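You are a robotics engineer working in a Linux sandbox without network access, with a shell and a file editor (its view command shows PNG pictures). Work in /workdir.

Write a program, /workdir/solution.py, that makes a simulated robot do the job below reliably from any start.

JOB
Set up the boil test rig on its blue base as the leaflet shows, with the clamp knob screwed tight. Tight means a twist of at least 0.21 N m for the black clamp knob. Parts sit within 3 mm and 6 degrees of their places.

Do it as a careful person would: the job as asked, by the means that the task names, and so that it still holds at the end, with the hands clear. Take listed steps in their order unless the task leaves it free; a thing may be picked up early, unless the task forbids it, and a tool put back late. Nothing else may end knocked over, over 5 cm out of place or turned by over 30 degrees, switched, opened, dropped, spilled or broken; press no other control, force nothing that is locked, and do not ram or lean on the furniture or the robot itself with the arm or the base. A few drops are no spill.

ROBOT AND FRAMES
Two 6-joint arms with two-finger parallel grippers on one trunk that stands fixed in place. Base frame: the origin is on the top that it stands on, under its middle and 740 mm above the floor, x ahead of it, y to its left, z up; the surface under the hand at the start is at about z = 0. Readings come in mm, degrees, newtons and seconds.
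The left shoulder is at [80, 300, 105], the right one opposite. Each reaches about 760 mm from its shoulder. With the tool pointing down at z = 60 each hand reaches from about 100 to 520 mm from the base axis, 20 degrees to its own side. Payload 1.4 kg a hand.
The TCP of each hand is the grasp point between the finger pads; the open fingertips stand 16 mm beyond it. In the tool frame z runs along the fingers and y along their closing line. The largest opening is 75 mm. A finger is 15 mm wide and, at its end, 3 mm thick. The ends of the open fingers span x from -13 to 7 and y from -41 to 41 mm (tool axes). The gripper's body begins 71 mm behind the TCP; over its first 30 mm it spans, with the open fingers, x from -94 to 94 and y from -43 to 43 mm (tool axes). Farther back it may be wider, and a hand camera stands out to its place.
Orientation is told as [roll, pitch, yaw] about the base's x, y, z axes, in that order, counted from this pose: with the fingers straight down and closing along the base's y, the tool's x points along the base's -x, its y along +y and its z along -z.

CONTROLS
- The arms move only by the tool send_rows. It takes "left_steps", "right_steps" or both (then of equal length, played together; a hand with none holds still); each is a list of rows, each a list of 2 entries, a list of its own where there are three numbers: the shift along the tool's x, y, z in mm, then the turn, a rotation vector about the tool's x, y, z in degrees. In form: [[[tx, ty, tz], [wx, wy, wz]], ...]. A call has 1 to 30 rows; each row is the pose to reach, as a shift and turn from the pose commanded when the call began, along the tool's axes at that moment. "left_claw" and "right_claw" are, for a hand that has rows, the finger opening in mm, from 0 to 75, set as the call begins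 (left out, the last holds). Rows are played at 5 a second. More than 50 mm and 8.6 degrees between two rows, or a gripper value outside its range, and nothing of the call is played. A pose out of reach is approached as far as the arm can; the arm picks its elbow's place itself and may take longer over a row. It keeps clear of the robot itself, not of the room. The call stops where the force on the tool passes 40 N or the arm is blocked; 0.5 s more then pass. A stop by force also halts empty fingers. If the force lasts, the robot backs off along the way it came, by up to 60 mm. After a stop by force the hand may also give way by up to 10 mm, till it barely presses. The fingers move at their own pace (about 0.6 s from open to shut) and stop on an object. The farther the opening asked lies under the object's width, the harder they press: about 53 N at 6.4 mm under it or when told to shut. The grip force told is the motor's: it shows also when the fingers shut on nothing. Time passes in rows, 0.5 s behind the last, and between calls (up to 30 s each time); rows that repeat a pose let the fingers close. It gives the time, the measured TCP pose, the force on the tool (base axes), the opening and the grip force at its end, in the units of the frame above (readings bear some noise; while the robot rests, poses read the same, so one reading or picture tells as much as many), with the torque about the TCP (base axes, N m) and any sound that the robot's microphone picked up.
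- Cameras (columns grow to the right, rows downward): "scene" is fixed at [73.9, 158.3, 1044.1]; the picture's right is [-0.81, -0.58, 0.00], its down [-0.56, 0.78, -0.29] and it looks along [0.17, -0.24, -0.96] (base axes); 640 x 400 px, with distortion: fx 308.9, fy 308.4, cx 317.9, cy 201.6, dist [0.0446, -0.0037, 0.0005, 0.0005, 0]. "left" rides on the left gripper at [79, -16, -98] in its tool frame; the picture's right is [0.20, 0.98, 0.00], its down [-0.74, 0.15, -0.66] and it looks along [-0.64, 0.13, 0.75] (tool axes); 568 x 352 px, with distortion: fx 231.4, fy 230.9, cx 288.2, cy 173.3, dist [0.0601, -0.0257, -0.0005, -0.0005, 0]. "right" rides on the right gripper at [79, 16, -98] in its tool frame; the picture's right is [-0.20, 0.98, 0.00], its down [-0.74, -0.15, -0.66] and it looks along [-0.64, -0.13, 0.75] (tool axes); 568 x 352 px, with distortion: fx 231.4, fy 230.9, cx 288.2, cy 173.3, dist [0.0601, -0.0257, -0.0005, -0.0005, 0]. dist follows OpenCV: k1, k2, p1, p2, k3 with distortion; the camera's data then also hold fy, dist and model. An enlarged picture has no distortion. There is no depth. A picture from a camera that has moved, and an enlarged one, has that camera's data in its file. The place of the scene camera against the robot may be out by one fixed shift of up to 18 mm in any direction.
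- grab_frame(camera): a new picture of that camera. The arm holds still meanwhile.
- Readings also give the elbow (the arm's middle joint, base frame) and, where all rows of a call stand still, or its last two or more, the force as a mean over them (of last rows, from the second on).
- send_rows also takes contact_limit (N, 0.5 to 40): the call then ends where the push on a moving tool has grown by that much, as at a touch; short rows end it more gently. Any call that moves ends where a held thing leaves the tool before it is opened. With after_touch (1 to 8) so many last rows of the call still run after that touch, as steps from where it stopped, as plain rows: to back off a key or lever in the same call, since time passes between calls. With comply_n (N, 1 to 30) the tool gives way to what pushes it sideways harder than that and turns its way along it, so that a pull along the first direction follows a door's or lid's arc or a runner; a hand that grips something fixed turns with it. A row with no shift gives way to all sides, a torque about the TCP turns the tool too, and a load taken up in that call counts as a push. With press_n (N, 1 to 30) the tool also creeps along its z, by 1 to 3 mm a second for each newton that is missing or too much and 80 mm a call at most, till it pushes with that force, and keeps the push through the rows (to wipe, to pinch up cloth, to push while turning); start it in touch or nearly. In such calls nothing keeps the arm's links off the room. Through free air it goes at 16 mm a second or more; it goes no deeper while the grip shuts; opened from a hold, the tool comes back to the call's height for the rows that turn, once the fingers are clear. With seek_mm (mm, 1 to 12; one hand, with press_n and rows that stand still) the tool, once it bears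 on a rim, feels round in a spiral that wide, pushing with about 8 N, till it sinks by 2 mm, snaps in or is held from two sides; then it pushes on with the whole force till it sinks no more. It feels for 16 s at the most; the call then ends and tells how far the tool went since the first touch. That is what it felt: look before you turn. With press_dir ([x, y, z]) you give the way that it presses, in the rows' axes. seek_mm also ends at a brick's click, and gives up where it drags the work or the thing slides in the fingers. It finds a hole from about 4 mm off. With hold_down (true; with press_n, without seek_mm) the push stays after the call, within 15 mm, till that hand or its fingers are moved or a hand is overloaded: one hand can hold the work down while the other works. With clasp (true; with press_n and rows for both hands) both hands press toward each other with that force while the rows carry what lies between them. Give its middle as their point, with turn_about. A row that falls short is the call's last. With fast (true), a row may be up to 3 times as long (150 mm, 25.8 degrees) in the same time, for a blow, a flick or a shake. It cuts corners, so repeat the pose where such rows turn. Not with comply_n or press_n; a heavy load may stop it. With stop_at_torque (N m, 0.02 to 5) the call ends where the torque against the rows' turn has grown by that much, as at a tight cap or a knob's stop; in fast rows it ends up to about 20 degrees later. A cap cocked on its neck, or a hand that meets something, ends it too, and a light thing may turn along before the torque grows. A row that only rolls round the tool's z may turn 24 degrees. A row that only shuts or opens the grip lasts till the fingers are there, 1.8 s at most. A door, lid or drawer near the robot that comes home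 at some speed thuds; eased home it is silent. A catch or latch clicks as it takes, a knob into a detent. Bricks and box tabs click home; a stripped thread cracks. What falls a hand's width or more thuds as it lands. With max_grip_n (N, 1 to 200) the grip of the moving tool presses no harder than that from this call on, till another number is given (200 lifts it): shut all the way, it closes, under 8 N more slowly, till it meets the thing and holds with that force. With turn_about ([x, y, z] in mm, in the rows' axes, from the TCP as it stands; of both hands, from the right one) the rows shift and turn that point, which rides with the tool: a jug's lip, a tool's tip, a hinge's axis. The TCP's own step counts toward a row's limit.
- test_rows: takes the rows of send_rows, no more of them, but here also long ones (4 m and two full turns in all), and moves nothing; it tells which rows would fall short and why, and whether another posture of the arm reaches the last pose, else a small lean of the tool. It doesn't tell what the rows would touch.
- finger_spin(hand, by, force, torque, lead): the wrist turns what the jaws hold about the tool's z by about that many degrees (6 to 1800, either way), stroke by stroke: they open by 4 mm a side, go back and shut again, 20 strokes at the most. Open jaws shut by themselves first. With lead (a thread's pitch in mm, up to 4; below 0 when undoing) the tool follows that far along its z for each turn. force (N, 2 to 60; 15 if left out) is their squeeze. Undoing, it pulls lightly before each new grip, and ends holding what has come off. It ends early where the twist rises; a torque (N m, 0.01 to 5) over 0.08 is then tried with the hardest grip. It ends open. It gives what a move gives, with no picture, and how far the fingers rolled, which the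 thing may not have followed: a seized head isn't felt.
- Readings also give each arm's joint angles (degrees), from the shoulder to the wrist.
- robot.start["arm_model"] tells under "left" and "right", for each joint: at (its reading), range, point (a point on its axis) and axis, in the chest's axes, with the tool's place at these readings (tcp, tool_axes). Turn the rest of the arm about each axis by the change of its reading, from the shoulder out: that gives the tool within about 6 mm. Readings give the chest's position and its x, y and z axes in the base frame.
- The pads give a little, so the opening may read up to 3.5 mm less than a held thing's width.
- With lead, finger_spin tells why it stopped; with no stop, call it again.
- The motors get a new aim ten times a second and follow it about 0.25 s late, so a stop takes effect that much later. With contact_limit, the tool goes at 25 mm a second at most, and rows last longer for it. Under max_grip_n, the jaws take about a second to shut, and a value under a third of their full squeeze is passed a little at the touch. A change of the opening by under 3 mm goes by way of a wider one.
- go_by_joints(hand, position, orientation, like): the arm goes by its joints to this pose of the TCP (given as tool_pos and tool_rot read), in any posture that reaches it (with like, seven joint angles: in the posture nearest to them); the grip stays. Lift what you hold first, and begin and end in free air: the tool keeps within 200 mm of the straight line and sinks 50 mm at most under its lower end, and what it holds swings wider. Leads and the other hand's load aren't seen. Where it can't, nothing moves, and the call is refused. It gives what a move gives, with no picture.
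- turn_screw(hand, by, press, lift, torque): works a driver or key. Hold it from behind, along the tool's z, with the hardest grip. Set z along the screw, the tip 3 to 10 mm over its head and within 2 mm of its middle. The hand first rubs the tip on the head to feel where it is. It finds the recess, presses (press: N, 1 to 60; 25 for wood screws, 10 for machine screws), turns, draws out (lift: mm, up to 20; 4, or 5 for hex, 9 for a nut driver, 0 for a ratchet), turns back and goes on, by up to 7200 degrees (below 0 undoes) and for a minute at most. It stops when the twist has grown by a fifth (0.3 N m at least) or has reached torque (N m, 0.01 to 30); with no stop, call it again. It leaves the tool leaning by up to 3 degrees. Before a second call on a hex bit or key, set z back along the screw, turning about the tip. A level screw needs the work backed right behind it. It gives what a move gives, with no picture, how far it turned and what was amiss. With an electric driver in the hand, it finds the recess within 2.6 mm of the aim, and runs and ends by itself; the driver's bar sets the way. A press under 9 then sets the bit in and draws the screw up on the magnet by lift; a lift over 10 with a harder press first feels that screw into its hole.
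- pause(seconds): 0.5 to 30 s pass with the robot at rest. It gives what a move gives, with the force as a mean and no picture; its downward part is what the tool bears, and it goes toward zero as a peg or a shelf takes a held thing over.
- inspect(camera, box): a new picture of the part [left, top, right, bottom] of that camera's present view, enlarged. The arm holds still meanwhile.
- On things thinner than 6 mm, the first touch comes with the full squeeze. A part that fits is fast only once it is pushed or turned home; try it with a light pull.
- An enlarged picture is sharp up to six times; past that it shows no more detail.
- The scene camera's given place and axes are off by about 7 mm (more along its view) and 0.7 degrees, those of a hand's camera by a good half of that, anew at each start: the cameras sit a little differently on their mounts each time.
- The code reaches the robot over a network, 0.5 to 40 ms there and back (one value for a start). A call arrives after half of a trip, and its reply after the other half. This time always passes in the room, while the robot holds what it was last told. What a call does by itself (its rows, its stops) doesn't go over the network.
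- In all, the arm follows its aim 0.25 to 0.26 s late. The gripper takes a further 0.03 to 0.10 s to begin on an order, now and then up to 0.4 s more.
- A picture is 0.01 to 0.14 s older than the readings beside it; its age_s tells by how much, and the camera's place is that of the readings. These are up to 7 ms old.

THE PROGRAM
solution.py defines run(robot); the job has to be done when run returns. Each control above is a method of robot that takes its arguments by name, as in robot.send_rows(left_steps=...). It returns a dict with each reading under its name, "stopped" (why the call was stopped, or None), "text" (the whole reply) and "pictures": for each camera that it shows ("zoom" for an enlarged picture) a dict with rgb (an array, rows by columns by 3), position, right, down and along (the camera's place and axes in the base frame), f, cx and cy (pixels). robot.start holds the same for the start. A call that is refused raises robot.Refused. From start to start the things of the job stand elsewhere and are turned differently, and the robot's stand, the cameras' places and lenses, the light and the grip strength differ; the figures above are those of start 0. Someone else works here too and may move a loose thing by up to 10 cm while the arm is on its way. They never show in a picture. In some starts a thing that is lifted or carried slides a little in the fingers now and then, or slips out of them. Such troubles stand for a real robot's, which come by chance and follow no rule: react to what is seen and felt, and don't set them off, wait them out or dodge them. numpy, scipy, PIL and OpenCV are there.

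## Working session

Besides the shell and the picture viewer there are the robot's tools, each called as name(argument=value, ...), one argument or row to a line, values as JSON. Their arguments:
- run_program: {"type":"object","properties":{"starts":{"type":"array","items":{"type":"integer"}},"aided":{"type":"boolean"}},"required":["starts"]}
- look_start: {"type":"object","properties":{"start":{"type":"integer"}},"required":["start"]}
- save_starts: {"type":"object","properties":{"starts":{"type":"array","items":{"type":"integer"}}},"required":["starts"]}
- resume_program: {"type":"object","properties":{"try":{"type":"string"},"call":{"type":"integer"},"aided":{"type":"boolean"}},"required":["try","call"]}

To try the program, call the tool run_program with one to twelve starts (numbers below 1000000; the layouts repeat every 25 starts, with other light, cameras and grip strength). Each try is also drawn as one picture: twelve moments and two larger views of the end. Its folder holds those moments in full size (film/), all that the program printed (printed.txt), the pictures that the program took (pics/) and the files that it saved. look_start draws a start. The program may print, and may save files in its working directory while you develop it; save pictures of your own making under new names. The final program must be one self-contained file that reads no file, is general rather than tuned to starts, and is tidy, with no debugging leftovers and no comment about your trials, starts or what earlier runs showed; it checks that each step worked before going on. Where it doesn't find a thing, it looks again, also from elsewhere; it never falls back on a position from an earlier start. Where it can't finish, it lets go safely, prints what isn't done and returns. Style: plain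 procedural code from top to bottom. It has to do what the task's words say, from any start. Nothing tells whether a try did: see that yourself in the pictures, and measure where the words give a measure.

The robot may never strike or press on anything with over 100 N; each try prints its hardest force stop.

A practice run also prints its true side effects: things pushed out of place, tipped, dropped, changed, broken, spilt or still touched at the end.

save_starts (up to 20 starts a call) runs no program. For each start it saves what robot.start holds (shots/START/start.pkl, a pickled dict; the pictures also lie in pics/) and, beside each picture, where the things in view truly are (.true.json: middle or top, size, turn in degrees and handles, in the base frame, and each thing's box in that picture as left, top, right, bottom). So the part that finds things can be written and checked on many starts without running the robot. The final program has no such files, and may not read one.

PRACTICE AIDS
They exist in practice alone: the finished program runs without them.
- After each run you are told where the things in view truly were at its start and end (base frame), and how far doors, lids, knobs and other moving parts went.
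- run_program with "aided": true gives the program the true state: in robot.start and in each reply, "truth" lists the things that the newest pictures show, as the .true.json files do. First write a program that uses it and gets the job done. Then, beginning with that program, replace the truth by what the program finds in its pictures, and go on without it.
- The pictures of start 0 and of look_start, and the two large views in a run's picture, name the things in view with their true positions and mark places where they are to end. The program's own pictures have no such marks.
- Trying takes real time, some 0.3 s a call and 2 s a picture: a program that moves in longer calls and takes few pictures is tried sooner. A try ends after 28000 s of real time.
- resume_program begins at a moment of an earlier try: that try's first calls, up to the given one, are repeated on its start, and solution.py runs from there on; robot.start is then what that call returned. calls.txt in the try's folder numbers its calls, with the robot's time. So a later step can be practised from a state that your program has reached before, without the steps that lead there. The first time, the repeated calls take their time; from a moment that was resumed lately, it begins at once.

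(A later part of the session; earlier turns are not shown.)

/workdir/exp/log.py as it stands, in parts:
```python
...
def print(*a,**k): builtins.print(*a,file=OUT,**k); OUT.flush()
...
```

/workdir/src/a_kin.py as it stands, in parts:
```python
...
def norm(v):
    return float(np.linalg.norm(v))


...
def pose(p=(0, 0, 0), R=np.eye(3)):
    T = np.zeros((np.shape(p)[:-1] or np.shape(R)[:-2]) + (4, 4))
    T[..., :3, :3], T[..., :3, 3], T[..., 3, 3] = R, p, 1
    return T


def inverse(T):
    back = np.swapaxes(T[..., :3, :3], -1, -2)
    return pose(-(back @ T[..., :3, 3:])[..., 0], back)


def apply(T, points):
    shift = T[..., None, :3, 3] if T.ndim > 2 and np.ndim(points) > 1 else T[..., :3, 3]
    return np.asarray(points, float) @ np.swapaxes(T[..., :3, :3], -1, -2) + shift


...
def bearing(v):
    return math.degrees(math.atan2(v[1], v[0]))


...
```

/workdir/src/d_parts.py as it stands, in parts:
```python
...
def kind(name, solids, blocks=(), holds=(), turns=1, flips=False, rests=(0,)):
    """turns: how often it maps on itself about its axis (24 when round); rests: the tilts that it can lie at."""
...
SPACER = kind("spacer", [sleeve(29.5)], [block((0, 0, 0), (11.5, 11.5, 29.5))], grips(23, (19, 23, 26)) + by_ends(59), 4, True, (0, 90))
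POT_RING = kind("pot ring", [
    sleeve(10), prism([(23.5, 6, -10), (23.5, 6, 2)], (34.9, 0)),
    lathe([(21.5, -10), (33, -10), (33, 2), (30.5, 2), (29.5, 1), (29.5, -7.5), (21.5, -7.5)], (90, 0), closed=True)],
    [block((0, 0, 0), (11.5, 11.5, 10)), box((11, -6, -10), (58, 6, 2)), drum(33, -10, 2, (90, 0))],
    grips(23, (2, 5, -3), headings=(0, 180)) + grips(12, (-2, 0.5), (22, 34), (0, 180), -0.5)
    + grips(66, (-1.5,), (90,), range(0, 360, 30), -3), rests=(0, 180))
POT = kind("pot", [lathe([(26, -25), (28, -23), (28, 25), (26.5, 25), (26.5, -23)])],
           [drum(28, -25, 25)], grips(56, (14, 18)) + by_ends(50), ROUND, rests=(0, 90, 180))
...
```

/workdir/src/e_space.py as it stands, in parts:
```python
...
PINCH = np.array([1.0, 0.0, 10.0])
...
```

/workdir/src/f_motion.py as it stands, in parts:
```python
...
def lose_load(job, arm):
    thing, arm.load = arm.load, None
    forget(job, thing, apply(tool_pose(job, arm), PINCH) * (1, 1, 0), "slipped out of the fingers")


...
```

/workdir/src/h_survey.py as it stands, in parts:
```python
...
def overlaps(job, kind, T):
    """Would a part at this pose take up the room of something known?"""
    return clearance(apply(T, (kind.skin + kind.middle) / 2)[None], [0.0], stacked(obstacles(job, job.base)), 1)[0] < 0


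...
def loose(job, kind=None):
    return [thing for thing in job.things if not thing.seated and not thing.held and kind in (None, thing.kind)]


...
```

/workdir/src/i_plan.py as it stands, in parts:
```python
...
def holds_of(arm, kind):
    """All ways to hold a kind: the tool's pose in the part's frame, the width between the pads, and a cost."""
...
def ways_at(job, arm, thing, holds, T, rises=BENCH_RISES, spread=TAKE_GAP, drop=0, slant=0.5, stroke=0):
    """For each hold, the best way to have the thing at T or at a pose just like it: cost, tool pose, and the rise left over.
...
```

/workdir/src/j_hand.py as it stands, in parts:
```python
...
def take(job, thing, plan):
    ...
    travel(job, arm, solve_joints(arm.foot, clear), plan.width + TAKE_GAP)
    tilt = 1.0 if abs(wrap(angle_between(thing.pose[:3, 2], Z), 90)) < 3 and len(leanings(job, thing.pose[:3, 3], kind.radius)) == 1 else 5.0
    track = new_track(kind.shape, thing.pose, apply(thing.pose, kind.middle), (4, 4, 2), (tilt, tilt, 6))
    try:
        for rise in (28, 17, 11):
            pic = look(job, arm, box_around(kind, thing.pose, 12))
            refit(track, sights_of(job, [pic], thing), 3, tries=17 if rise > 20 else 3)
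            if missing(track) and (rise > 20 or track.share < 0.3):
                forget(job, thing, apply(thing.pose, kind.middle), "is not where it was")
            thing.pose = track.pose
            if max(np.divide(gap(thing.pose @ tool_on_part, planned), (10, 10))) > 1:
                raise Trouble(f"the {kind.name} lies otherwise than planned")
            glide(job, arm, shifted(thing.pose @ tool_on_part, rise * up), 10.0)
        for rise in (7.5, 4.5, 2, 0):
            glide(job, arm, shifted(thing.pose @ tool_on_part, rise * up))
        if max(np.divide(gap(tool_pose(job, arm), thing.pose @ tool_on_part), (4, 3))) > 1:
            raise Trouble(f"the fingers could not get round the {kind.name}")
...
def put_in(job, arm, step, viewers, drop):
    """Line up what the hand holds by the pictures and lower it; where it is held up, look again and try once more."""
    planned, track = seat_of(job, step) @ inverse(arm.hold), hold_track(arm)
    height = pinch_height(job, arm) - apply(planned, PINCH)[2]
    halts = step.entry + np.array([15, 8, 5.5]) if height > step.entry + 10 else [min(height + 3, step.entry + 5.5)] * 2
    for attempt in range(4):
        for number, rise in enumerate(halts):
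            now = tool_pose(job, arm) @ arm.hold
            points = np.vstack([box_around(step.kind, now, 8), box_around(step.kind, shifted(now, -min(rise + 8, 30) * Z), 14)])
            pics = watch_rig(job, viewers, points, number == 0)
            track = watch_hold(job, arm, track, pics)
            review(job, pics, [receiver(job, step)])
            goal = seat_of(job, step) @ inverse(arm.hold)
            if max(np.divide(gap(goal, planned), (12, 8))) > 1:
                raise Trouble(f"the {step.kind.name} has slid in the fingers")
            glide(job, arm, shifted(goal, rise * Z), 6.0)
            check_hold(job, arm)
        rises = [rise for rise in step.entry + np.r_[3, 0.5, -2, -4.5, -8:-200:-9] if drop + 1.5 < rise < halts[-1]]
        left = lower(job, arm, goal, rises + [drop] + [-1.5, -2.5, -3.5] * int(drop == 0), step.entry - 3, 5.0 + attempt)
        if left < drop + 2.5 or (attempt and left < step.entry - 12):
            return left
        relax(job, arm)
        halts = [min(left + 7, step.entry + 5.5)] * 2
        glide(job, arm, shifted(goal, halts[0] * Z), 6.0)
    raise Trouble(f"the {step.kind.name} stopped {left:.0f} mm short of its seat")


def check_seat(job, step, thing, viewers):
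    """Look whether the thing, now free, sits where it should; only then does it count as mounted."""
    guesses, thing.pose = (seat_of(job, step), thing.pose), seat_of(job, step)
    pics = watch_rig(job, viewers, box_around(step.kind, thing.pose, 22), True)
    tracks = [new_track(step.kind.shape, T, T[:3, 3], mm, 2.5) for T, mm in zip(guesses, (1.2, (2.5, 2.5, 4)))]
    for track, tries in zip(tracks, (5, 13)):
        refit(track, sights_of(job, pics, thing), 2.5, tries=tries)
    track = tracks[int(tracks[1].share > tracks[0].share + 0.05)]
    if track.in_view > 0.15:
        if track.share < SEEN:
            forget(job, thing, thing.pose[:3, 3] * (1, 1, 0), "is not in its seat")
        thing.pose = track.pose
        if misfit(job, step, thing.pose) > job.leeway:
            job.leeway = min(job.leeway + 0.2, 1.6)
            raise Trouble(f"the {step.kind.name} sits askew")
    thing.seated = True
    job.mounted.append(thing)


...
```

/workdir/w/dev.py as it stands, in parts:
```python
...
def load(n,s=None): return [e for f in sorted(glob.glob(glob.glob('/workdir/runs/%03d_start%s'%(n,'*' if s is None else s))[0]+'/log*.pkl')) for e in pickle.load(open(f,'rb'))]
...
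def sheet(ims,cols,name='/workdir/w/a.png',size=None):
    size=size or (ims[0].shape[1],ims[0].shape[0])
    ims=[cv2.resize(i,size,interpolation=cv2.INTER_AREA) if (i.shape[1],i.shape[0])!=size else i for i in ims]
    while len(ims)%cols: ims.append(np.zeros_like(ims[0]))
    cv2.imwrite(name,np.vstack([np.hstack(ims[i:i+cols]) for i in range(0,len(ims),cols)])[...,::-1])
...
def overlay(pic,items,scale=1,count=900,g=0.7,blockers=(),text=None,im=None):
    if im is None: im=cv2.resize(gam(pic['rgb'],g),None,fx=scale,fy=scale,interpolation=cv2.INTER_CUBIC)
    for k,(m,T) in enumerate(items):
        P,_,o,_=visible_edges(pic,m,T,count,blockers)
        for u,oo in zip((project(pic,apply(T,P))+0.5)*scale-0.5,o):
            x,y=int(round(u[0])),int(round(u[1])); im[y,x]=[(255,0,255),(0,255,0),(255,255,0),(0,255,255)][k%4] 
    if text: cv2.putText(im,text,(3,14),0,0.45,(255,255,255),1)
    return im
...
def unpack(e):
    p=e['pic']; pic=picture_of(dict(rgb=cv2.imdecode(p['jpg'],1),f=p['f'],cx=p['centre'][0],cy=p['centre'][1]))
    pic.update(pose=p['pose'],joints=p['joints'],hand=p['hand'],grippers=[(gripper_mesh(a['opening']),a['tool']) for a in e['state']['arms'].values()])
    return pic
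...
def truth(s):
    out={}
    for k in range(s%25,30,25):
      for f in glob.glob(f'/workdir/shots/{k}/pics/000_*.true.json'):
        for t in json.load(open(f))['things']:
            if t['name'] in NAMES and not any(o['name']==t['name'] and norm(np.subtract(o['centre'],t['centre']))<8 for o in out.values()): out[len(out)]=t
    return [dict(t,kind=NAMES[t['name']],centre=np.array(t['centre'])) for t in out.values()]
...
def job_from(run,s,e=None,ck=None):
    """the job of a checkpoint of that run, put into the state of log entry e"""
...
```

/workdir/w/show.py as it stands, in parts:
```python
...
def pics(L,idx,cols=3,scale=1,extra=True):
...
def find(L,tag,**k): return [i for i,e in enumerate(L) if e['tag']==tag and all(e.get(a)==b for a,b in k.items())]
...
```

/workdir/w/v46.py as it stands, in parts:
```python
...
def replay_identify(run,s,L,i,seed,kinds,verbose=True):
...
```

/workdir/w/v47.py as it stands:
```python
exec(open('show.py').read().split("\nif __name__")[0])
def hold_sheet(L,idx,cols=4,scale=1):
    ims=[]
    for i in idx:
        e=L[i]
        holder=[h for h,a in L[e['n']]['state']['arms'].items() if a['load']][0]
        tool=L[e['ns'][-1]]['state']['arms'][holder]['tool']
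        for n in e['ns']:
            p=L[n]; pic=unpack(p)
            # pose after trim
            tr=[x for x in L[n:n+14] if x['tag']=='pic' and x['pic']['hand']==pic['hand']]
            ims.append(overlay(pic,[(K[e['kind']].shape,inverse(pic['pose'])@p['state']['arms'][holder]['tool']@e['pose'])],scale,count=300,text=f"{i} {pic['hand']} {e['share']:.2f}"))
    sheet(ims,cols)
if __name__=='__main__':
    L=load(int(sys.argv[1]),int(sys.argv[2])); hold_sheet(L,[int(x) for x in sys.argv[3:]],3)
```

View /workdir/w/a.png

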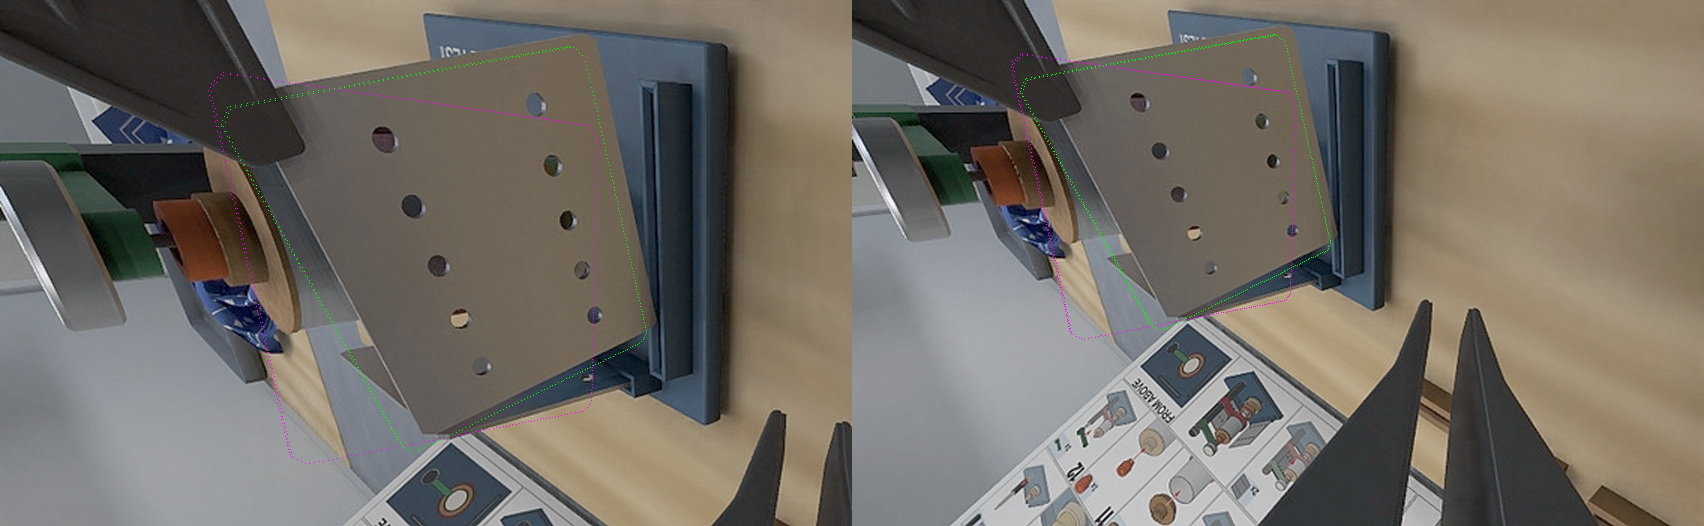

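```bash
cd /workdir && ls runs | sed 's/_start.*//' | uniq -c | tail -16 | tr '\n' ' '; echo; for d in runs/02[4-9]_* runs/03*; do n=$(grep -c "left " $d/out.txt 2>/dev/null); x=$(grep -oh "the [a-z ]* \(slipped out\|has slid\|is not where\|is not in its\)" $d/out.txt 2>/dev/null | sed 's/^the //; s/ has slid/~/; s/ slipped out/!!/; s/ is not where/>/; s/ is not in its/?/' | tr '\n' ','); echo "$(basename $d | sed 's/_start/:/') $n $x"; done | tr '\n' ';' | fold -w 220; echo
```

```text
      2 020       2 021       1 022       1 023       3 024       1 025       1 026       1 027       1 028       1 029       3 030       1 031      10 032       1 033      12 034      12 035 
024:0  ;024:1  ;024:5  ;025:5  ;026:5  ;027:5  ;028:5  ;029:5  ;030:3  ;030:4  ;030:6  ;031:6  ;032:26 16 ;032:27 21 burner!!,probe arm!!,;032:29 19 pot ring>,;032:31 16 heat tile>,;032:34 18 ;032:35 16 burner>,pot ring~
,;032:37 15 ;032:41 9 pot ring>,bung>,bung>,bung>,bung>,bung>,bung>,bung>,bung>,bung>,bung>,bung>,bung>,bung>,bung>,bung>,;032:42 18 wick>,;032:46 19 wick~,simmer ring>,;033:27 0 ;034:50 6 ;034:53 16 simmer ring>,;034:55
 15 knob>,;034:57 18 burner>,;034:58 15 ;034:61 16 ;034:63 15 ;034:64 15 ;034:65 17 burner!!,pot ring!!,;034:66 6 ;034:68 15 burner>,wick>,thermometer>,;034:69 15 ;035:51 16 burner!!,pot ring>,probe arm!!,draft screen~,;
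035:52 14 thermometer~,thermometer?,;035:59 16 knob>,;035:60 15 ;035:62 15 ;035:70 17 bung>,draft screen!!,draft screen?,draft screen>,draft screen~,;035:71 15 pot ring~,draft screen~,;035:72 15 ;035:73 3 heat tile>,;035
:74 16 spacer~,bung>,;035:75 17 spacer!!,pot ring>,;035:91 15 pot>,;
```

```bash
cd /workdir/w && sed -n 1,40p ../runs/035_start51/out.txt | cut -c1-200 | head -32; sed -n 6,28p ../runs/035_start75/out.txt | cut -c1-160 | uniq -c | head -14; cat v42.py | head -30
```

```text
146.3 [ 313.47 -120.18] 15
152 s heat tile l 2.6    STOP 190.3 ['travel', 'take_view', 'post_witness'] None
  !    left -0.8/0 2   seen 0.70 1.00 misfit 0.3 [ 0.7 -0.1  0.3 -0.2  0. ]
225 s burner r 1.7    ! the burner slipped out of the fingers
  STOP 254.7 ['travel', 'go_home', 'take_view'] stopped in row 1 (right hand): the held thing left the tool; the commanded pose is now the measured one
  ! 274 s burner l 1.9    ! the burner lies otherwise than planned
292 s burner r 1.8     left -0.2/0 2   seen 0.72 0.90 misfit 0.5 [-1.   0.4  0.6  0.3  0.8]
358 s wick l 2.7     left -1.5/0 2   seen 0.74 0.72 misfit 0.7 [ 0.  -0.2 -0.7  0.3 -0. ]
433 s simmer ring l 0.9     left -2.1/0 2   seen 0.84 0.77 misfit 0.5 [-0.4  0.3 -0.3 -0.   0.1]
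496 s spacer r 3.0     left 6.0/4 2   seen 0.82 0.78 misfit 0.2 [ 0.3 -0.2  0.2 -0.3 -0.1 -0.2]
574 s pot ring r 29.6 regrip   ! the pot ring is not where it was
602 s pot ring r 6.2 regrip   ! the fingers could not get round the pot ring
635 s pot ring r 6.8 regrip   STOP 657.9 ['follow', 'glide', 'take'] stopped in row 3 (right hand): the force on the tool passed its limit at 42 N (the readings are from after the stop); the commanded
  ! the fingers could not get round the pot ring
666 s pot ring r 6.6 regrip   ! the pot ring lies otherwise than planned
688 s pot ring r 7.4 regrip 742 s pot ring l 3.1     left -0.6/0 2   seen 0.60 0.69 misfit 0.8 [-0.  -1.2 -0.8 -1.   1.6 -1. ]
825 s spacer l 10.1     left 0.2/0 2   seen 0.86 0.85 misfit 0.8 [ 0.1 -0.   1.7  0.4  0.3  1.2]
914 s pot l 0.1     left -0.2/0 2   seen 0.77 0.90 misfit 0.6 [-0.1 -0.  -1.3 -0.   2.4]
981 s lid r 4.2     left -0.7/0 2   seen 0.75 0.88 misfit 0.6 [ 2.8 -0.4 -2.2  0.8  2.3]
1051 s bung r 2.8     left -1.0/0 2   seen 0.94 0.88 misfit 0.3 [ 2.5  0.3 -2.4 -0.1  2.6]
1119 s probe arm r 6.9 regrip   ! the probe arm lies otherwise than planned
1136 s probe arm r 6.7 regrip   ! the probe arm lies otherwise than planned
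1153 s probe arm r 6.2 regrip   ! the probe arm lies otherwise than planned
1173 s probe arm r 7.9 regrip   ! the probe arm lies otherwise than planned
1192 s probe arm r 8.3 regrip 1248 s probe arm l 2.4    ! the probe arm slipped out of the fingers
1277 s probe arm l 2.3     left 0.4/0 2   seen 0.81 0.96 misfit 0.9 [-0.1  0.9  0.3  0.1  2.5  1.3]
1341 s knob r 1.5     left -1.5/0 2   seen 0.63 1.00 misfit 0.5 [ 0.1 -0.8 -1.1  2.3  0.7]
1401 s strokes of 90 right cost 5.5
   firm 23 [0.5  0.47 0.65] z 183.6
   firm 10 [0.6 0.7] z 183.4
1916 s thermometer r 3.6     left -0.3/0 2   seen 0.69 0.61 misfit 0.5 [ 0.3 -0.6  1.   2.  -0.6]
1980 s draft screen l 0.5    ! the draft screen has slid in the fingers
      1 527 s spacer r 5.6    STOP 548.7 ['follow', 'glide', 'lift'] stopped in row 6 (right hand): the held thing left the tool; the commanded pose is now the measured
      1   ! the spacer slipped out of the fingers
      1 554 s spacer r 18.2 regrip 608 s spacer l 3.0     held up at 149.3   held up at 24.8   left 24.8/20 2   seen 0.81 0.79 misfit 0.1 [ 0.1  0.1 -0.1  0.   0.  -0.5
      1 702 s pot ring r 6.1 regrip   ! the pot ring is not where it was
      1 729 s pot ring r 6.2 regrip    held up at 3.3781 s pot ring l 1.8     left -0.1/0 2   seen 0.54 0.87 misfit 0.7 [ 0.1 -0.2 -1.4 -1.4  2.6 -0.2]
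      1 872 s spacer r 0.8     left -0.2/0 2   seen 0.76 0.79 misfit 0.2 [ 0.5 -0.2  0.5 -0.3  0.3  0.6]
      1   ! there is no way to take the pot
      1   ! the pot is out of reach
      1   ! there is no way to take the pot
      1   ! the pot is out of reach
      1   ! there is no way to take the pot
      1   ! the pot is out of reach
      1   ! there is no way to take the pot
      1   ! the pot is out of reach
exec(open('show.py').read().split("\nif __name__")[0])
L=load(34,50); g=[i for i in find(L,'grip',kind='spacer')][1]
e=[x for x in L[:g] if x['tag']=='pic'][-1]
job=job_from(34,50,dict(reading=e['reading'],state=L[g]['state']),ck=6)
job.things=[t for t in job.things]; job.mounted=[t for t in job.things if t.seated][2:]
th=loose(job,SPACER)[0]; job.reading=L[g+1]["reading"]; print([(i,L[i]["tag"],L[i].get("by"),L[i].get("hand")) for i in range(g-2,g+5)])
p=plan_take(job,th,LEAFLET_STEPS[6],False); arm=p.arm
print(p.cost,p.direct,p.tool, p.width)
goal=solve_joints(arm.foot,over(th,th.pose,p.tool)); start=posture(job,arm)
print('start',start,'goal',goal,'room',room_of(arm,np.array([start,goal])),'own',own_clearance(arm,np.array([start,goal])))
groups=tool_groups(arm,36); st=transit_stack(job,arm)
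q=np.linspace(start,goal,25)
print(np.c_[arm_clearance(arm,q,groups,st,30),arm_clearance(arm,q,groups,stacked([OVER_LOOSE_PARTS]),30),room_of(arm,q),own_clearance(arm,q),joint_room(q)].T)
print([(t.kind.name,np.round(t.pose[:3,3])) for t in loose(job)])
for k in range(3):
    try: print(find_path(job,arm,start,goal,groups,st))
    except Trouble as t: print(t)
```

```bash
cd /workdir/w && cat > v49.py <<'E'
exec(open('v47.py').read().split("\nif __name__")[0])
L=load(35,51)
tk=[i for i in find(L,'take') if L[i]['kind'] in('pot ring','probe arm')]
for i in tk:
    e=L[i]; print(i,e['kind'][:5],'%.0f'%L[e['n']]['state']['time'],'%.2f %.2f'%(e['share'],e['in_view']),e['before'][:3,3].round(0),e['before'][:3,2].round(2),'->',e['pose'][:3,3].round(0),e['pose'][:3,2].round(2),round(bearing(e['pose'][:3,0])))
print([(t['kind'],t['centre'],t['yaw'],t['tilt']) for t in truth(51) if t['kind'] in('pot ring','probe arm')])
first=[i for i in tk if L[i]['tries']==17]
pics(L,first[:5]+first[6:10],3)
E
python v49.py
```

```text
523 pot r 585 0.01 0.29 [ 552. -459.   37.] [-0.21  0.07  0.98] -> [ 552. -459.   37.] [-0.21  0.07  0.98] 167
526 pot r 588 0.10 0.34 [ 552. -459.   37.] [-0.21  0.07  0.98] -> [ 552. -459.   37.] [-0.21  0.07  0.98] 167
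542 pot r 618 0.43 0.88 [ 409. -509.   20.] [-0.01  0.01  1.  ] -> [ 411. -508.   19.] [-0.01 -0.01  1.  ] 51
545 pot r 621 0.44 0.82 [ 411. -508.   19.] [-0.01 -0.01  1.  ] -> [ 411. -508.   19.] [-0.   -0.01  1.  ] 51
548 pot r 624 0.44 0.82 [ 411. -508.   19.] [-0.   -0.01  1.  ] -> [ 412. -508.   19.] [ 0.   -0.01  1.  ] 51
561 pot r 646 0.48 0.88 [ 412. -508.   19.] [ 0.   -0.01  1.  ] -> [ 406. -504.   18.] [-0.   -0.02  1.  ] 44
564 pot r 649 0.44 0.82 [ 406. -504.   18.] [-0.   -0.02  1.  ] -> [ 405. -504.   19.] [-0.   -0.01  1.  ] 44
567 pot r 651 0.42 0.84 [ 405. -504.   19.] [-0.   -0.01  1.  ] -> [ 405. -504.   19.] [-0.   -0.01  1.  ] 44
583 pot r 682 0.66 0.89 [ 405. -504.   19.] [-0.   -0.01  1.  ] -> [ 400. -495.   19.] [-0.   -0.01  1.  ] 38
591 pot r 705 0.74 0.62 [ 400. -495.   19.] [-0.   -0.01  1.  ] -> [ 397. -497.   20.] [ 0.02 -0.02  1.  ] 38
594 pot r 708 0.74 0.58 [ 397. -497.   20.] [ 0.02 -0.02  1.  ] -> [ 397. -498.   19.] [ 0.02 -0.02  1.  ] 38
597 pot r 710 0.75 0.56 [ 397. -498.   19.] [ 0.02 -0.02  1.  ] -> [ 398. -498.   19.] [ 0.02 -0.01  1.  ] 38
631 pot r 757 0.68 0.62 [137.  78.  11.] [ 0.02 -0.01  1.  ] -> [138.  78.  10.] [ 0.01 -0.    1.  ] 150
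634 pot r 760 0.60 0.73 [138.  78.  10.] [ 0.01 -0.    1.  ] -> [138.  78.  11.] [0.02 0.   1.  ] 149
637 pot r 762 0.59 0.85 [138.  78.  11.] [0.02 0.   1.  ] -> [137.  79.  11.] [ 0.01 -0.    1.  ] 150
1045 probe 1130 0.64 0.65 [ 315. -516.   16.] [-0.09  0.12  0.99] -> [ 317. -513.   15.] [-0.05 -0.29  0.95] -180
1053 probe 1148 0.82 0.65 [ 317. -514.   14.] [-0.02 -0.16  0.99] -> [ 318. -513.   14.] [-0.   -0.42  0.91] -180
1061 probe 1166 0.82 0.67 [ 316. -514.   14.] [-0.03 -0.14  0.99] -> [ 317. -513.   14.] [-0.01 -0.42  0.91] -180
1070 probe 1185 0.74 0.66 [ 315. -515.   15.] [-0.06  0.07  1.  ] -> [ 318. -512.   14.] [-0.02 -0.35  0.94] -179
1078 probe 1205 0.83 0.66 [ 316. -514.   14.] [-0.   -0.44  0.9 ] -> [ 317. -511.   15.] [-0.   -0.42  0.91] -180
1081 probe 1208 0.77 0.69 [ 317. -511.   15.] [-0.   -0.42  0.91] -> [ 318. -511.   15.] [ 0.01 -0.42  0.91] -179
1084 probe 1210 0.80 0.70 [ 318. -511.   15.] [ 0.01 -0.42  0.91] -> [ 318. -511.   15.] [ 0.01 -0.42  0.91] -179
1115 probe 1254 0.82 0.60 [307. 104.  20.] [0.   0.08 1.  ] -> [310. 107.  20.] [ 0.01 -0.01  1.  ] 180
1118 probe 1257 0.77 0.66 [310. 107.  20.] [ 0.01 -0.01  1.  ] -> [310. 106.  20.] [ 0.01 -0.01  1.  ] 180
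1121 probe 1259 0.75 0.79 [310. 106.  20.] [ 0.01 -0.01  1.  ] -> [309. 106.  20.] [-0.   -0.02  1.  ] 179
1139 probe 1282 0.76 0.80 [312. 105.  20.] [-0.01 -0.    1.  ] -> [312. 104.  19.] [-0.   -0.02  1.  ] -179
1142 probe 1284 0.77 0.97 [312. 104.  19.] [-0.   -0.02  1.  ] -> [311. 104.  20.] [ 0.   -0.01  1.  ] -179
1145 probe 1287 0.75 0.96 [311. 104.  20.] [ 0.   -0.01  1.  ] -> [310. 105.  20.] [ 0.   -0.01  1.  ] -179
[('pot ring', array([ 442., -460.,   19.]), -142.0, 0), ('probe arm', array([ 275., -513.,   14.]), 1.0, 27)]
```

View /workdir/w/a.png

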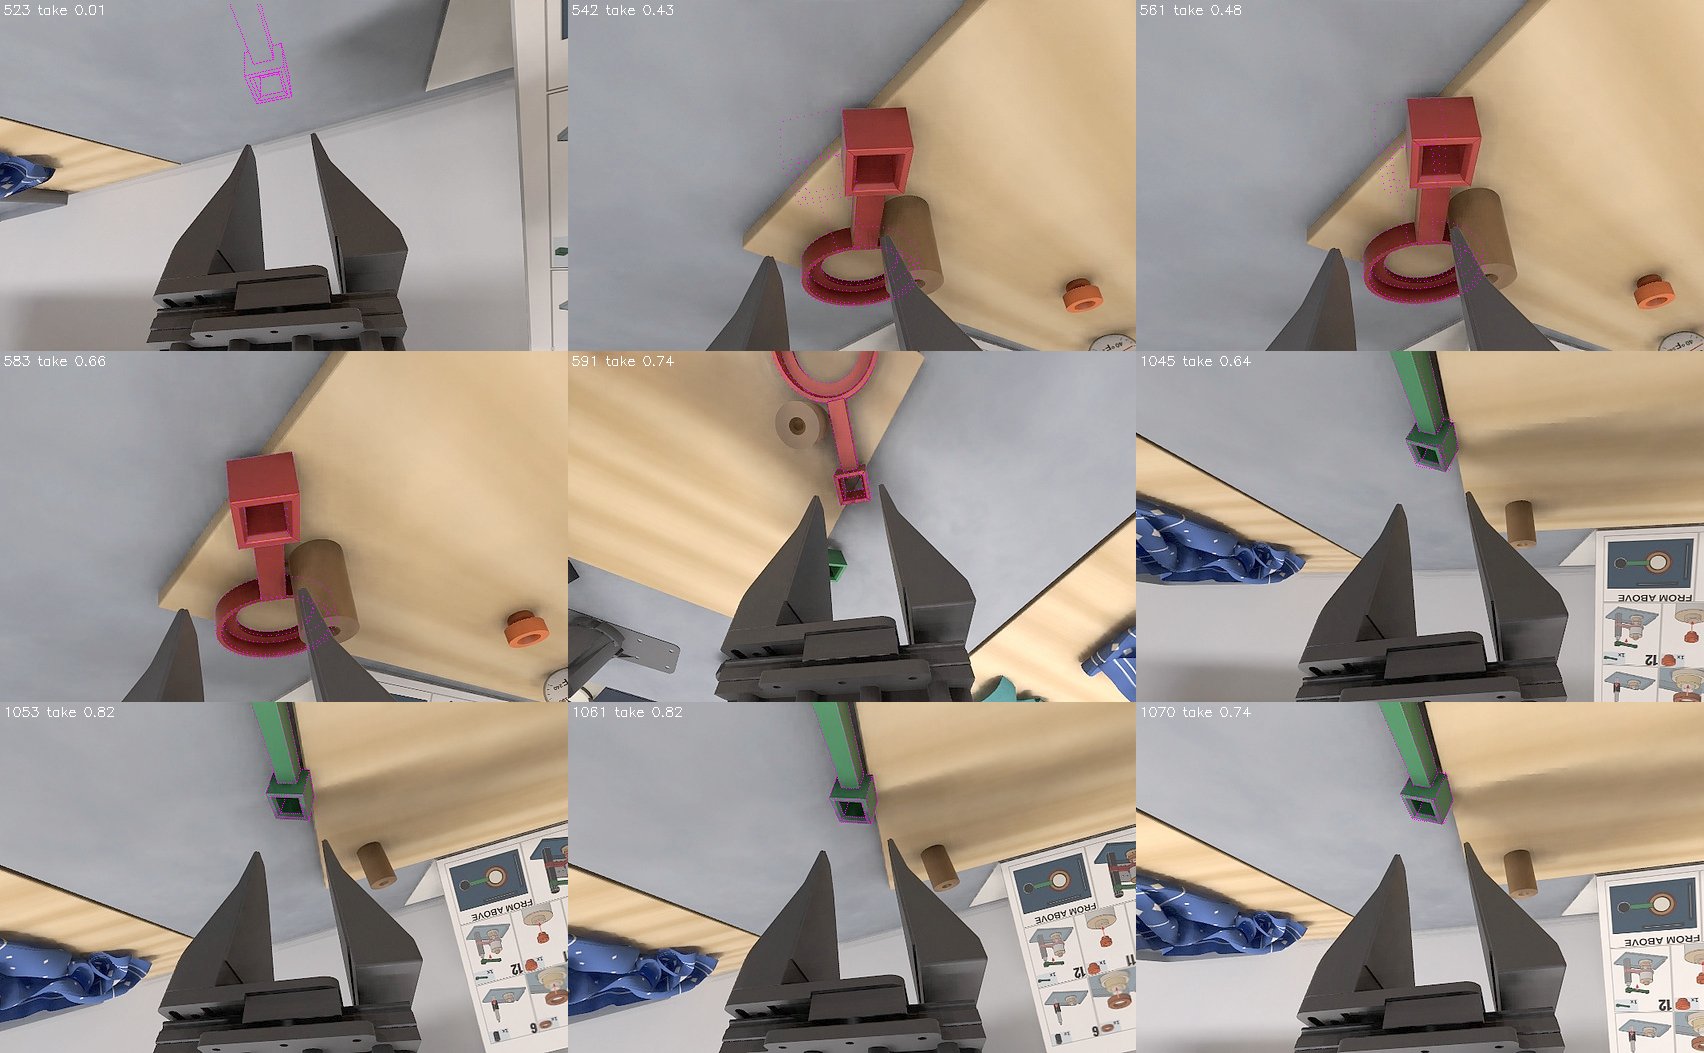

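```bash
cd /workdir/w && cat > v50.py <<'E'
exec(open('v46.py').read().split("\nif __name__")[0])
L=load(35,51); ims=[]
prev=None
for i,e in enumerate(L[:545]):
    if 'state' in e:
        now=[(T[:3,3].round(0).tolist(),round(bearing(T[:3,0]))) for n,T,*_ in e['state']['things'] if n=='pot ring']
        if now!=prev:
            print(i,e['tag'],e.get('by'),now)
            j=max([k for k in range(i) if L[k]['tag']=='pic'],default=0)
            if now and L[j].get('by')=='identify':
                T=[T for n,T,*_ in e['state']['things'] if n=='pot ring'][-1]
                pic=unpack(L[j]); ims.append(overlay(pic,[(POT_RING.shape,inverse(pic['pose'])@T)],1.5,count=400,text=str(j)))
        prev=now
sheet(ims,2)
E
python v50.py
```

```text
5 pic find_base []
63 pic identify [([552.0, -459.0, 37.0], 167)]
529 pic scan []
535 pic scan [([409.0, -509.0, 20.0], 50)]
544 pic take [([411.0, -508.0, 19.0], 51)]
```

View /workdir/w/a.png

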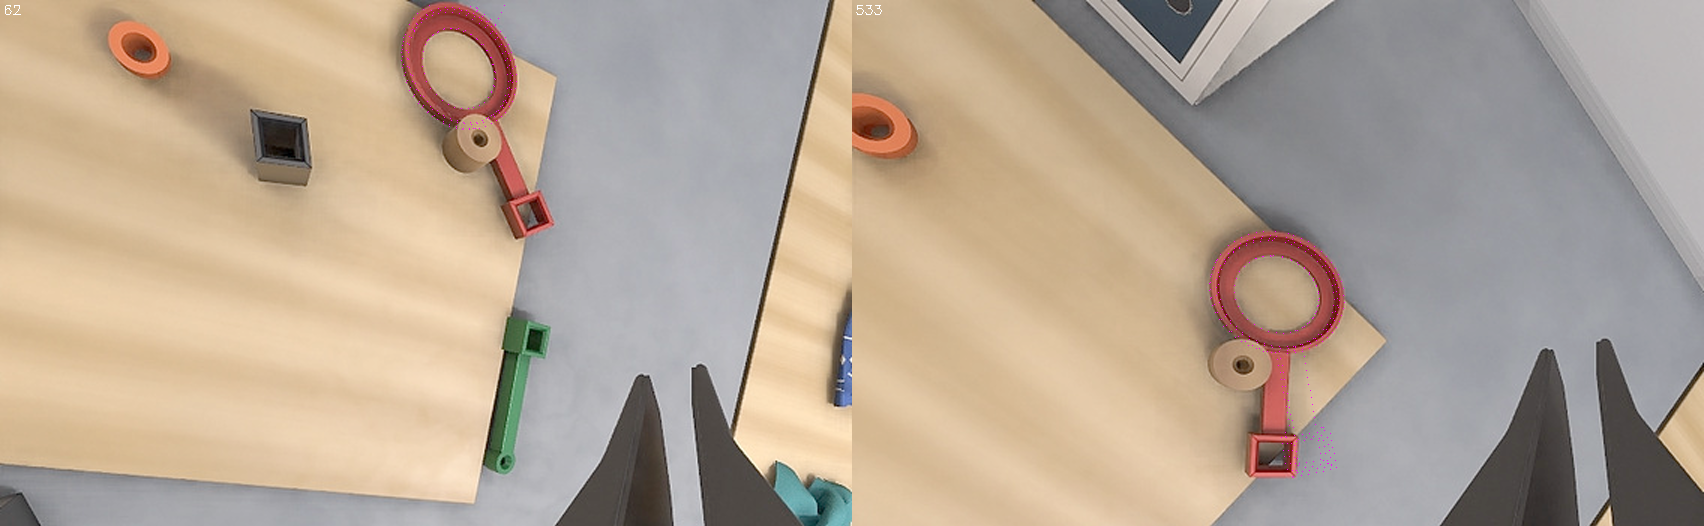

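```bash
cd /workdir/w && cat > v50.py <<'E'
exec(open('v46.py').read().split("\nif __name__")[0])
L=load(35,51)
for i in (62,533):
    pic,fits=replay_identify(35,51,L,i,np.array([455,-450,14.]),[POT_RING]); job=job_from(35,51,L[i],0)
    print([(round(bearing(f.pose[:3,0])),overlaps(job,POT_RING,f.pose)) for f in fits])
E
python v50.py; grep -n "" ../src/e_space.py | sed -n 76,168p | cut -d: -f2-
```

```text
pot ring [0. 0. 1.] [ 395.5 -494.5   21.6] [0.01 0.   1.  ] ev 226 share 0.79 view 0.53 miss 0.5
pot ring [ 0.28 -0.    0.96] [ 388.9 -486.1   27.9] [ 0.04 -0.    1.  ] ev 153 share 0.66 view 0.56 miss 0.5
pot ring [ 0.14 -0.    0.99] [ 457.4 -349.5   21.7] [ 0.01 -0.    1.  ] ev 97 share 0.57 view 0.56 miss 0.2
pot ring [0. 0. 1.] [ 476.4 -528.6   22. ] [0.01 0.01 1.  ] ev 30 share 0.46 view 0.69 miss 0.4
pot ring [ 0.14 -0.    0.99] [ 382.7 -420.    42.2] [0.22 0.06 0.97] ev -1 share 0.42 view 0.69 miss 0.9
pot ring [0. 0. 1.] [ 552.4 -459.3   36.6] [-0.21  0.06  0.98] ev 148 share 0.72 view 0.42 miss 0.6
elev 68.1420473250999 477.6458975174247 419.2
[(38, np.True_), (32, np.True_), (-84, np.False_), (96, np.False_), (-12, np.False_), (167, np.False_)]
pot ring [-0.   -0.14  0.99] [ 395.4 -495.5   22. ] [0.01 0.01 1.  ] ev 221 share 0.74 view 0.57 miss 0.5
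pot ring [ 0.28 -0.    0.96] [ 383.5 -458.    51.7] [0.29 0.03 0.96] ev -16 share 0.40 view 0.67 miss 0.5
pot ring [ 0.28 -0.    0.96] [ 460.8 -350.6   26.1] [ 0.08 -0.02  1.  ] ev 18 share 0.44 view 0.73 miss 0.5
pot ring [ 0.14 -0.    0.99] [ 408.3 -508.6   27.5] [0.05 0.03 1.  ] ev 115 share 0.58 view 0.60 miss 0.5
pot ring [-0.   -0.42  0.91] [ 395.  -495.8   20.5] [-0.07 -0.15  0.99] ev 137 share 0.61 view 0.58 miss 0.6
pot ring [ 0.14 -0.    0.99] [ 548.3 -478.4   18.2] [0.02 0.   1.  ] ev 16 share 0.44 view 0.70 miss 0.6
elev 80.72943372572551 392.24697792442555 404.2
[(38, np.True_), (12, np.True_), (-86, np.False_), (50, np.False_), (38, np.True_), (155, np.False_)]


def clearance(balls, radii, stack, enough):
    """How far each set of balls (sets x balls x 3) keeps from the stacked blocks, counted up to enough."""
    centres, axes, halves, corners, extents = stack
    balls, radii = balls.astype(np.float32), np.asarray(radii, np.float32)
    low, high = (balls - radii[..., None]).min(1) - enough, (balls + radii[..., None]).max(1) + enough
    pairs = np.argwhere(((low[:, None] < centres + extents) & (high[:, None] > centres - extents)).all(2))
    least = np.full(len(balls), float(enough))
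    for first in range(0, len(pairs), 1000):
        i, k = pairs[first:first + 1000].T
        out = np.abs((balls[i] - centres[k, None]) @ axes[k]) - halves[k, None]
        a, b, up = out[..., 0] + corners[k, None], out[..., 1] + corners[k, None], out[..., 2]
        flat = np.sqrt(np.maximum(a, 0) ** 2 + np.maximum(b, 0) ** 2) + np.minimum(np.maximum(a, b), 0) - corners[k, None]
        far = np.sqrt(np.maximum(flat, 0) ** 2 + np.maximum(up, 0) ** 2) + np.minimum(np.maximum(flat, up), 0)
        np.minimum.at(least, i, (far - radii).min(1))
    return least


def arm_clearance(arm, q, groups, stack, enough):
    """How far the arm and the groups of balls on its tool keep from the blocks, in each posture."""
    frames = chain(arm.foot, q)
    sets = [link_balls(frames)] + [(apply(frames[-1], group[:, :3]), group[:, 3]) for group in groups]
    return np.min([clearance(balls, radii, stack, enough) for balls, radii in sets], 0)


def supports(job):
    return [TABLE] + (moved(job.bench, [BOARD]) if job.base else [])


def obstacles(job, *without):
    """All that stands on or around the bench, the arms aside."""
    blocks = MAST + [b for arm in job.arms.values() for b in moved(arm.foot, FOOT_BLOCKS)]
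    if job.base:
        blocks += moved(job.bench, FURNITURE + ([] if job.leaflet else [LEAFLET_ROOM]))
    return blocks + [b for thing in job.things if not thing.held and thing not in without for b in moved(thing.pose, thing.kind.blocks)]


def other_arm(job, arm):
    return job.arms["left" if arm.hand == "right" else "right"]


# ---------------------------------------------------------------- paths

SWEEP = np.array([7.0, 7.0, 6.0, 4.5, 3.5, 2.5])
MARGIN = 14.0
OVER_LOOSE_PARTS = box((-2000, -2000, -500), (2000, 2000, 62))


def sweep(a, b):
    """About how many millimetres the hand sweeps between two postures."""
    return np.linalg.norm((a - b) * SWEEP, axis=-1)


def find_path(job, arm, start, goal, groups, stack):
    """Postures from start to goal with free straight ways between them, high over the bench; near the ends the margins may be less."""
    ends, stacks = np.array([start, goal]), (stack, stacked([OVER_LOOSE_PARTS]))
    at_ends = np.array([arm_clearance(arm, ends, groups, blocks, MARGIN) for blocks in stacks])
    least_room = min(2, room_of(arm, ends).min() - 0.5)
    above = solve_joints(arm.foot, shifted(chain(arm.foot, ends)[-1], np.array([20, 45, 90])[:, None, None] * Z)).reshape(-1, 6)

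    def free(q, grace):
        need = np.minimum((at_ends[:, None] + 0.12 * np.maximum(sweep(q[:, None], ends) - grace, 0)).min(2), MARGIN) - 1
        return ([arm_clearance(arm, q, groups, blocks, MARGIN) for blocks in stacks] >= need).all(0) & (room_of(arm, q) >= least_room)

    def passable(a, b, grace):
        return free(np.linspace(a, b, 3 + int(sweep(a, b) / 14))[1:-1], grace).all()

    if passable(start, goal, 0):
        return ends
    for count, grace in ((120, 0), (250, 0), (300, 60)):
        mix, tuck = job.dice.uniform(-0.3, 1.3, (count, 1)).clip(0, 1), job.dice.uniform(0, 1, (count, 1)) ** 2
        nodes = start + mix * (goal - start)
        nodes += tuck * (arm.home - nodes) * [0, 1, 1, 0.5, 0.5, 0] + job.dice.normal(size=(count, 6)) * 50 / SWEEP
        nodes = np.vstack([above, np.clip(nodes, LOWEST + 8, HIGHEST - 8)])
        nodes = np.vstack([ends, nodes[free(nodes, grace)]])
        lengths, sound = sweep(nodes[:, None], nodes) + 30, set()
        for _ in range(count):
            before = dijkstra(lengths, indices=1, return_predecessors=True)[1]
            if before[0] < 0:
                break
            route = [0]
            while route[-1] != 1:
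                route.append(before[route[-1]])
            for a, b in zip(route, route[1:]):
                if (a, b) not in sound and not passable(nodes[a], nodes[b], grace):
                    lengths[a, b] = lengths[b, a] = np.inf
                    break
                sound.add((a, b))
            else:
                return nodes[route]
    arm.barred += [goal] * int(sweep(goal, arm.home) > 100)
    raise Trouble(f"no free way for the {arm.hand} arm")
```

```bash
cd /workdir/w && cat > v51.py <<'E'
exec(open('v46.py').read().split("\nif __name__")[0])
def why(run,s,ck,kind,nth=0):
    L=load(run,s); c=int(glob.glob('/workdir/runs/%03d_start%s/ck_%s_*.pkl'%(run,s,ck))[0][:-4].split('_')[-1])
    idx=[i for i,e in enumerate(L) if e['tag']=='pic' and e['call']>c]
    scans=[i for i in idx if L[i]['by']=='scan']
    e=L[scans[1+nth]]; job=job_from(run,s,e,ck); job.mounted=[t for t in job.things if t.seated][2:]
    print('leaflet',job.leaflet and (inverse(job.bench)@job.leaflet.pose)[:3,3],job.leaflet and bearing(job.leaflet.pose[:3,0]),'bench',job.bench[:3,3])
    print([(t.kind.name,t.pose[:3,3].round().tolist(),t.pose[2,2].round(1)) for t in loose(job)])
    for th in loose(job,kind):
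        keep=job.things
        for without in [None]+[t for t in keep if t is not th and norm(t.pose[:3,3]-th.pose[:3,3])<300 and t is not job.base]:
            job.things=[t for t in keep if t is not without]
            print(without and without.kind.name,[round(float((ways_at(job,a,th,holds_of(a,kind),th.pose).costs+holds_of(a,kind).costs).min()),1) for a in job.arms.values()],end='; ')
        job.things=keep; print()
    return job,L,e
job,L,e=why(35,75,7,POT); pic=unpack(e); a=overlay(pic,[(t.kind.shape,inverse(pic['pose'])@t.pose) for t in job.things],1.5)
job,L,e=why(35,71,6,SPACER,1); pic=unpack(e); b=overlay(pic,[(t.kind.shape,inverse(pic['pose'])@t.pose) for t in job.things],1.5)
sheet([a,b],2)
E
python v51.py
```

```text
leaflet [202.38 -24.77  -9.  ] -0.05284105799321647 bench [ 315.86 -121.15    9.  ]
[('draft screen', [427.0, 54.0, 54.0], np.float64(1.0)), ('draft screen', [427.0, 179.0, 54.0], np.float64(1.0)), ('probe arm', [48.0, -410.0, 12.0], np.float64(1.0)), ('lid', [560.0, 139.0, 8.0], np.float64(1.0)), ('pot', [513.0, 96.0, 34.0], np.float64(-0.3)), ('thermometer', [187.0, -324.0, 29.0], np.float64(0.0)), ('knob', [164.0, -167.0, 11.0], np.float64(1.0)), ('pot', [123.0, 161.0, 25.0], np.float64(1.0)), ('bung', [475.0, -376.0, 17.0], np.float64(1.0))]
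None [inf, inf]; leaflet [10.3, inf]; draft screen [inf, inf]; draft screen [0.4, inf]; lid [inf, inf]; heat tile [inf, inf]; burner [inf, inf]; wick [inf, inf]; simmer ring [inf, inf]; 
None [0.4, 0.1]; 
leaflet [199.24  -1.1   -9.  ] -0.03201659326070417 bench [315.31 -17.82   9.  ]
[('draft screen', [426.0, 157.0, 54.0], np.float64(1.0)), ('draft screen', [426.0, 282.0, 54.0], np.float64(1.0)), ('lid', [178.0, 333.0, 13.0], np.float64(1.0)), ('probe arm', [380.0, -449.0, 13.0], np.float64(1.0)), ('spacer', [549.0, -252.0, 11.0], np.float64(0.0)), ('thermometer', [176.0, -313.0, 19.0], np.float64(0.1)), ('pot', [360.0, 410.0, 27.0], np.float64(1.0)), ('bung', [379.0, -207.0, 17.0], np.float64(1.0)), ('knob', [442.0, -278.0, 19.0], np.float64(1.0))]
None [inf, inf]; leaflet [inf, 0.0]; probe arm [inf, inf]; spacer [inf, inf]; bung [inf, inf]; knob [inf, inf]; 
```

View /workdir/w/a.png

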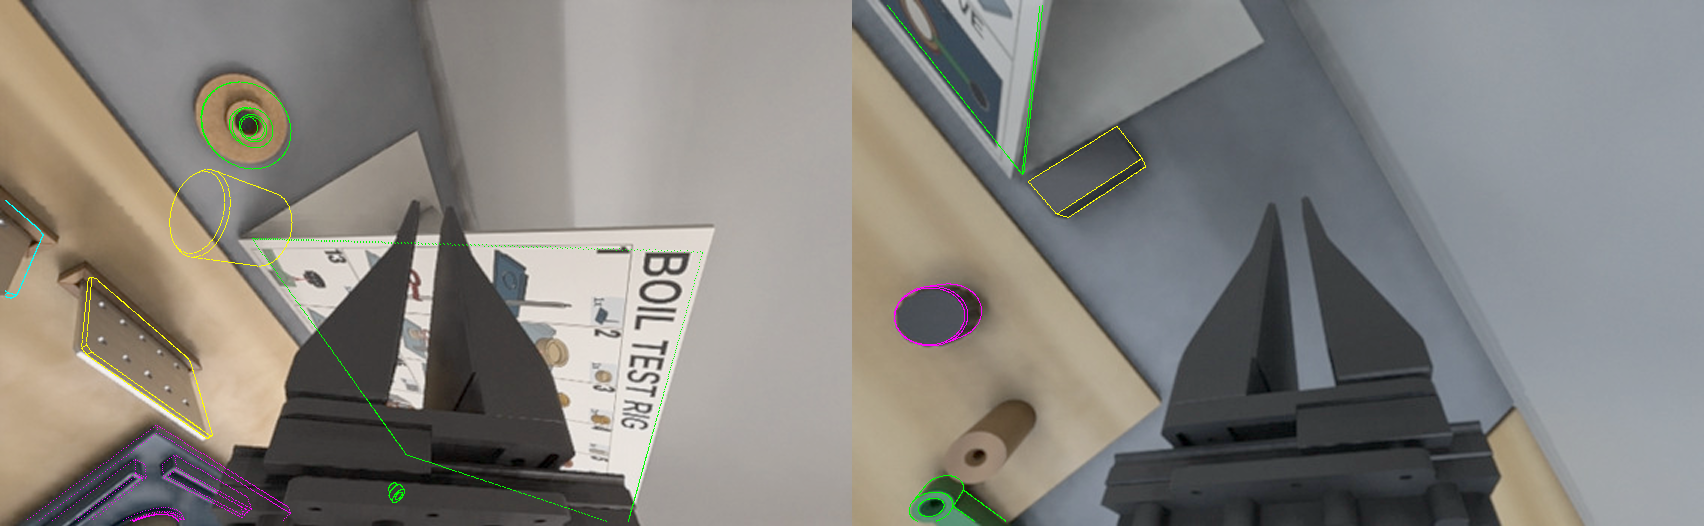

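```bash
cd /workdir/w && cat > v52.py <<'E'
exec(open('show.py').read().split("\nif __name__")[0])
for run,s in ((35,51),(32,27),(34,65),(35,70),(35,75),(35,74),(35,71),(32,35),(32,46)):
    L=load(run,s); w=None; rows=[]
    for i,e in enumerate(L):
        if e['tag']=='grip': kind=e['kind']; w=None; n=0
        if e['tag']=='play':
            h=e['hand']; r=e['reading']
            if e['by'][:2]==['set_claw','take'] and e['args']==(0,): w=r[h+'_grip_width']; hand=h; n=0; t0=r['time']; continue
            if 'let_go' in e['by']: w=None
            if w is not None:
                n+=1; now=r[hand+'_grip_width']
                if abs(now-w)>0.9:
                    print(s,kind,'+%.0fs'%(r['time']-t0),'/'.join(e['by'][:3]),h[0],'w %.1f->%.1f'%(w,now),'f',r[hand+'_grip_force'],apply(e['tool'],PINCH).round(),(r['stopped'] or '')[:60],e['text'][:30]); w=now if now>3 and r[hand+'_grip_force']>20 else None
E
python v52.py
```

```text
51 burner +2s follow/glide/lift r w 38.4->0.0 f 45.5 [182. -73.  68.]  
51 probe arm +2s follow/glide/lift l w 22.4->0.1 f 43.0 [308. 108.  69.]  
65 burner +3s follow/glide/lift l w 38.5->0.0 f 40.3 [220. 140.  74.]  
65 pot ring +7s travel/set_down/put_aside r w 22.4->0.1 f 42.5 [ 384. -417.  114.]  
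70 draft screen +23s set_claw/seat/deliver l w 1.0->8.2 f 0.2 [346. 121. 142.]  
75 spacer +3s follow/glide/lift r w 21.7->0.1 f 40.0 [ 381. -349.  107.]  
71 draft screen +2s follow/glide/lift r w 1.9->0.8 f 58.2 [429. 247. 135.]  
```

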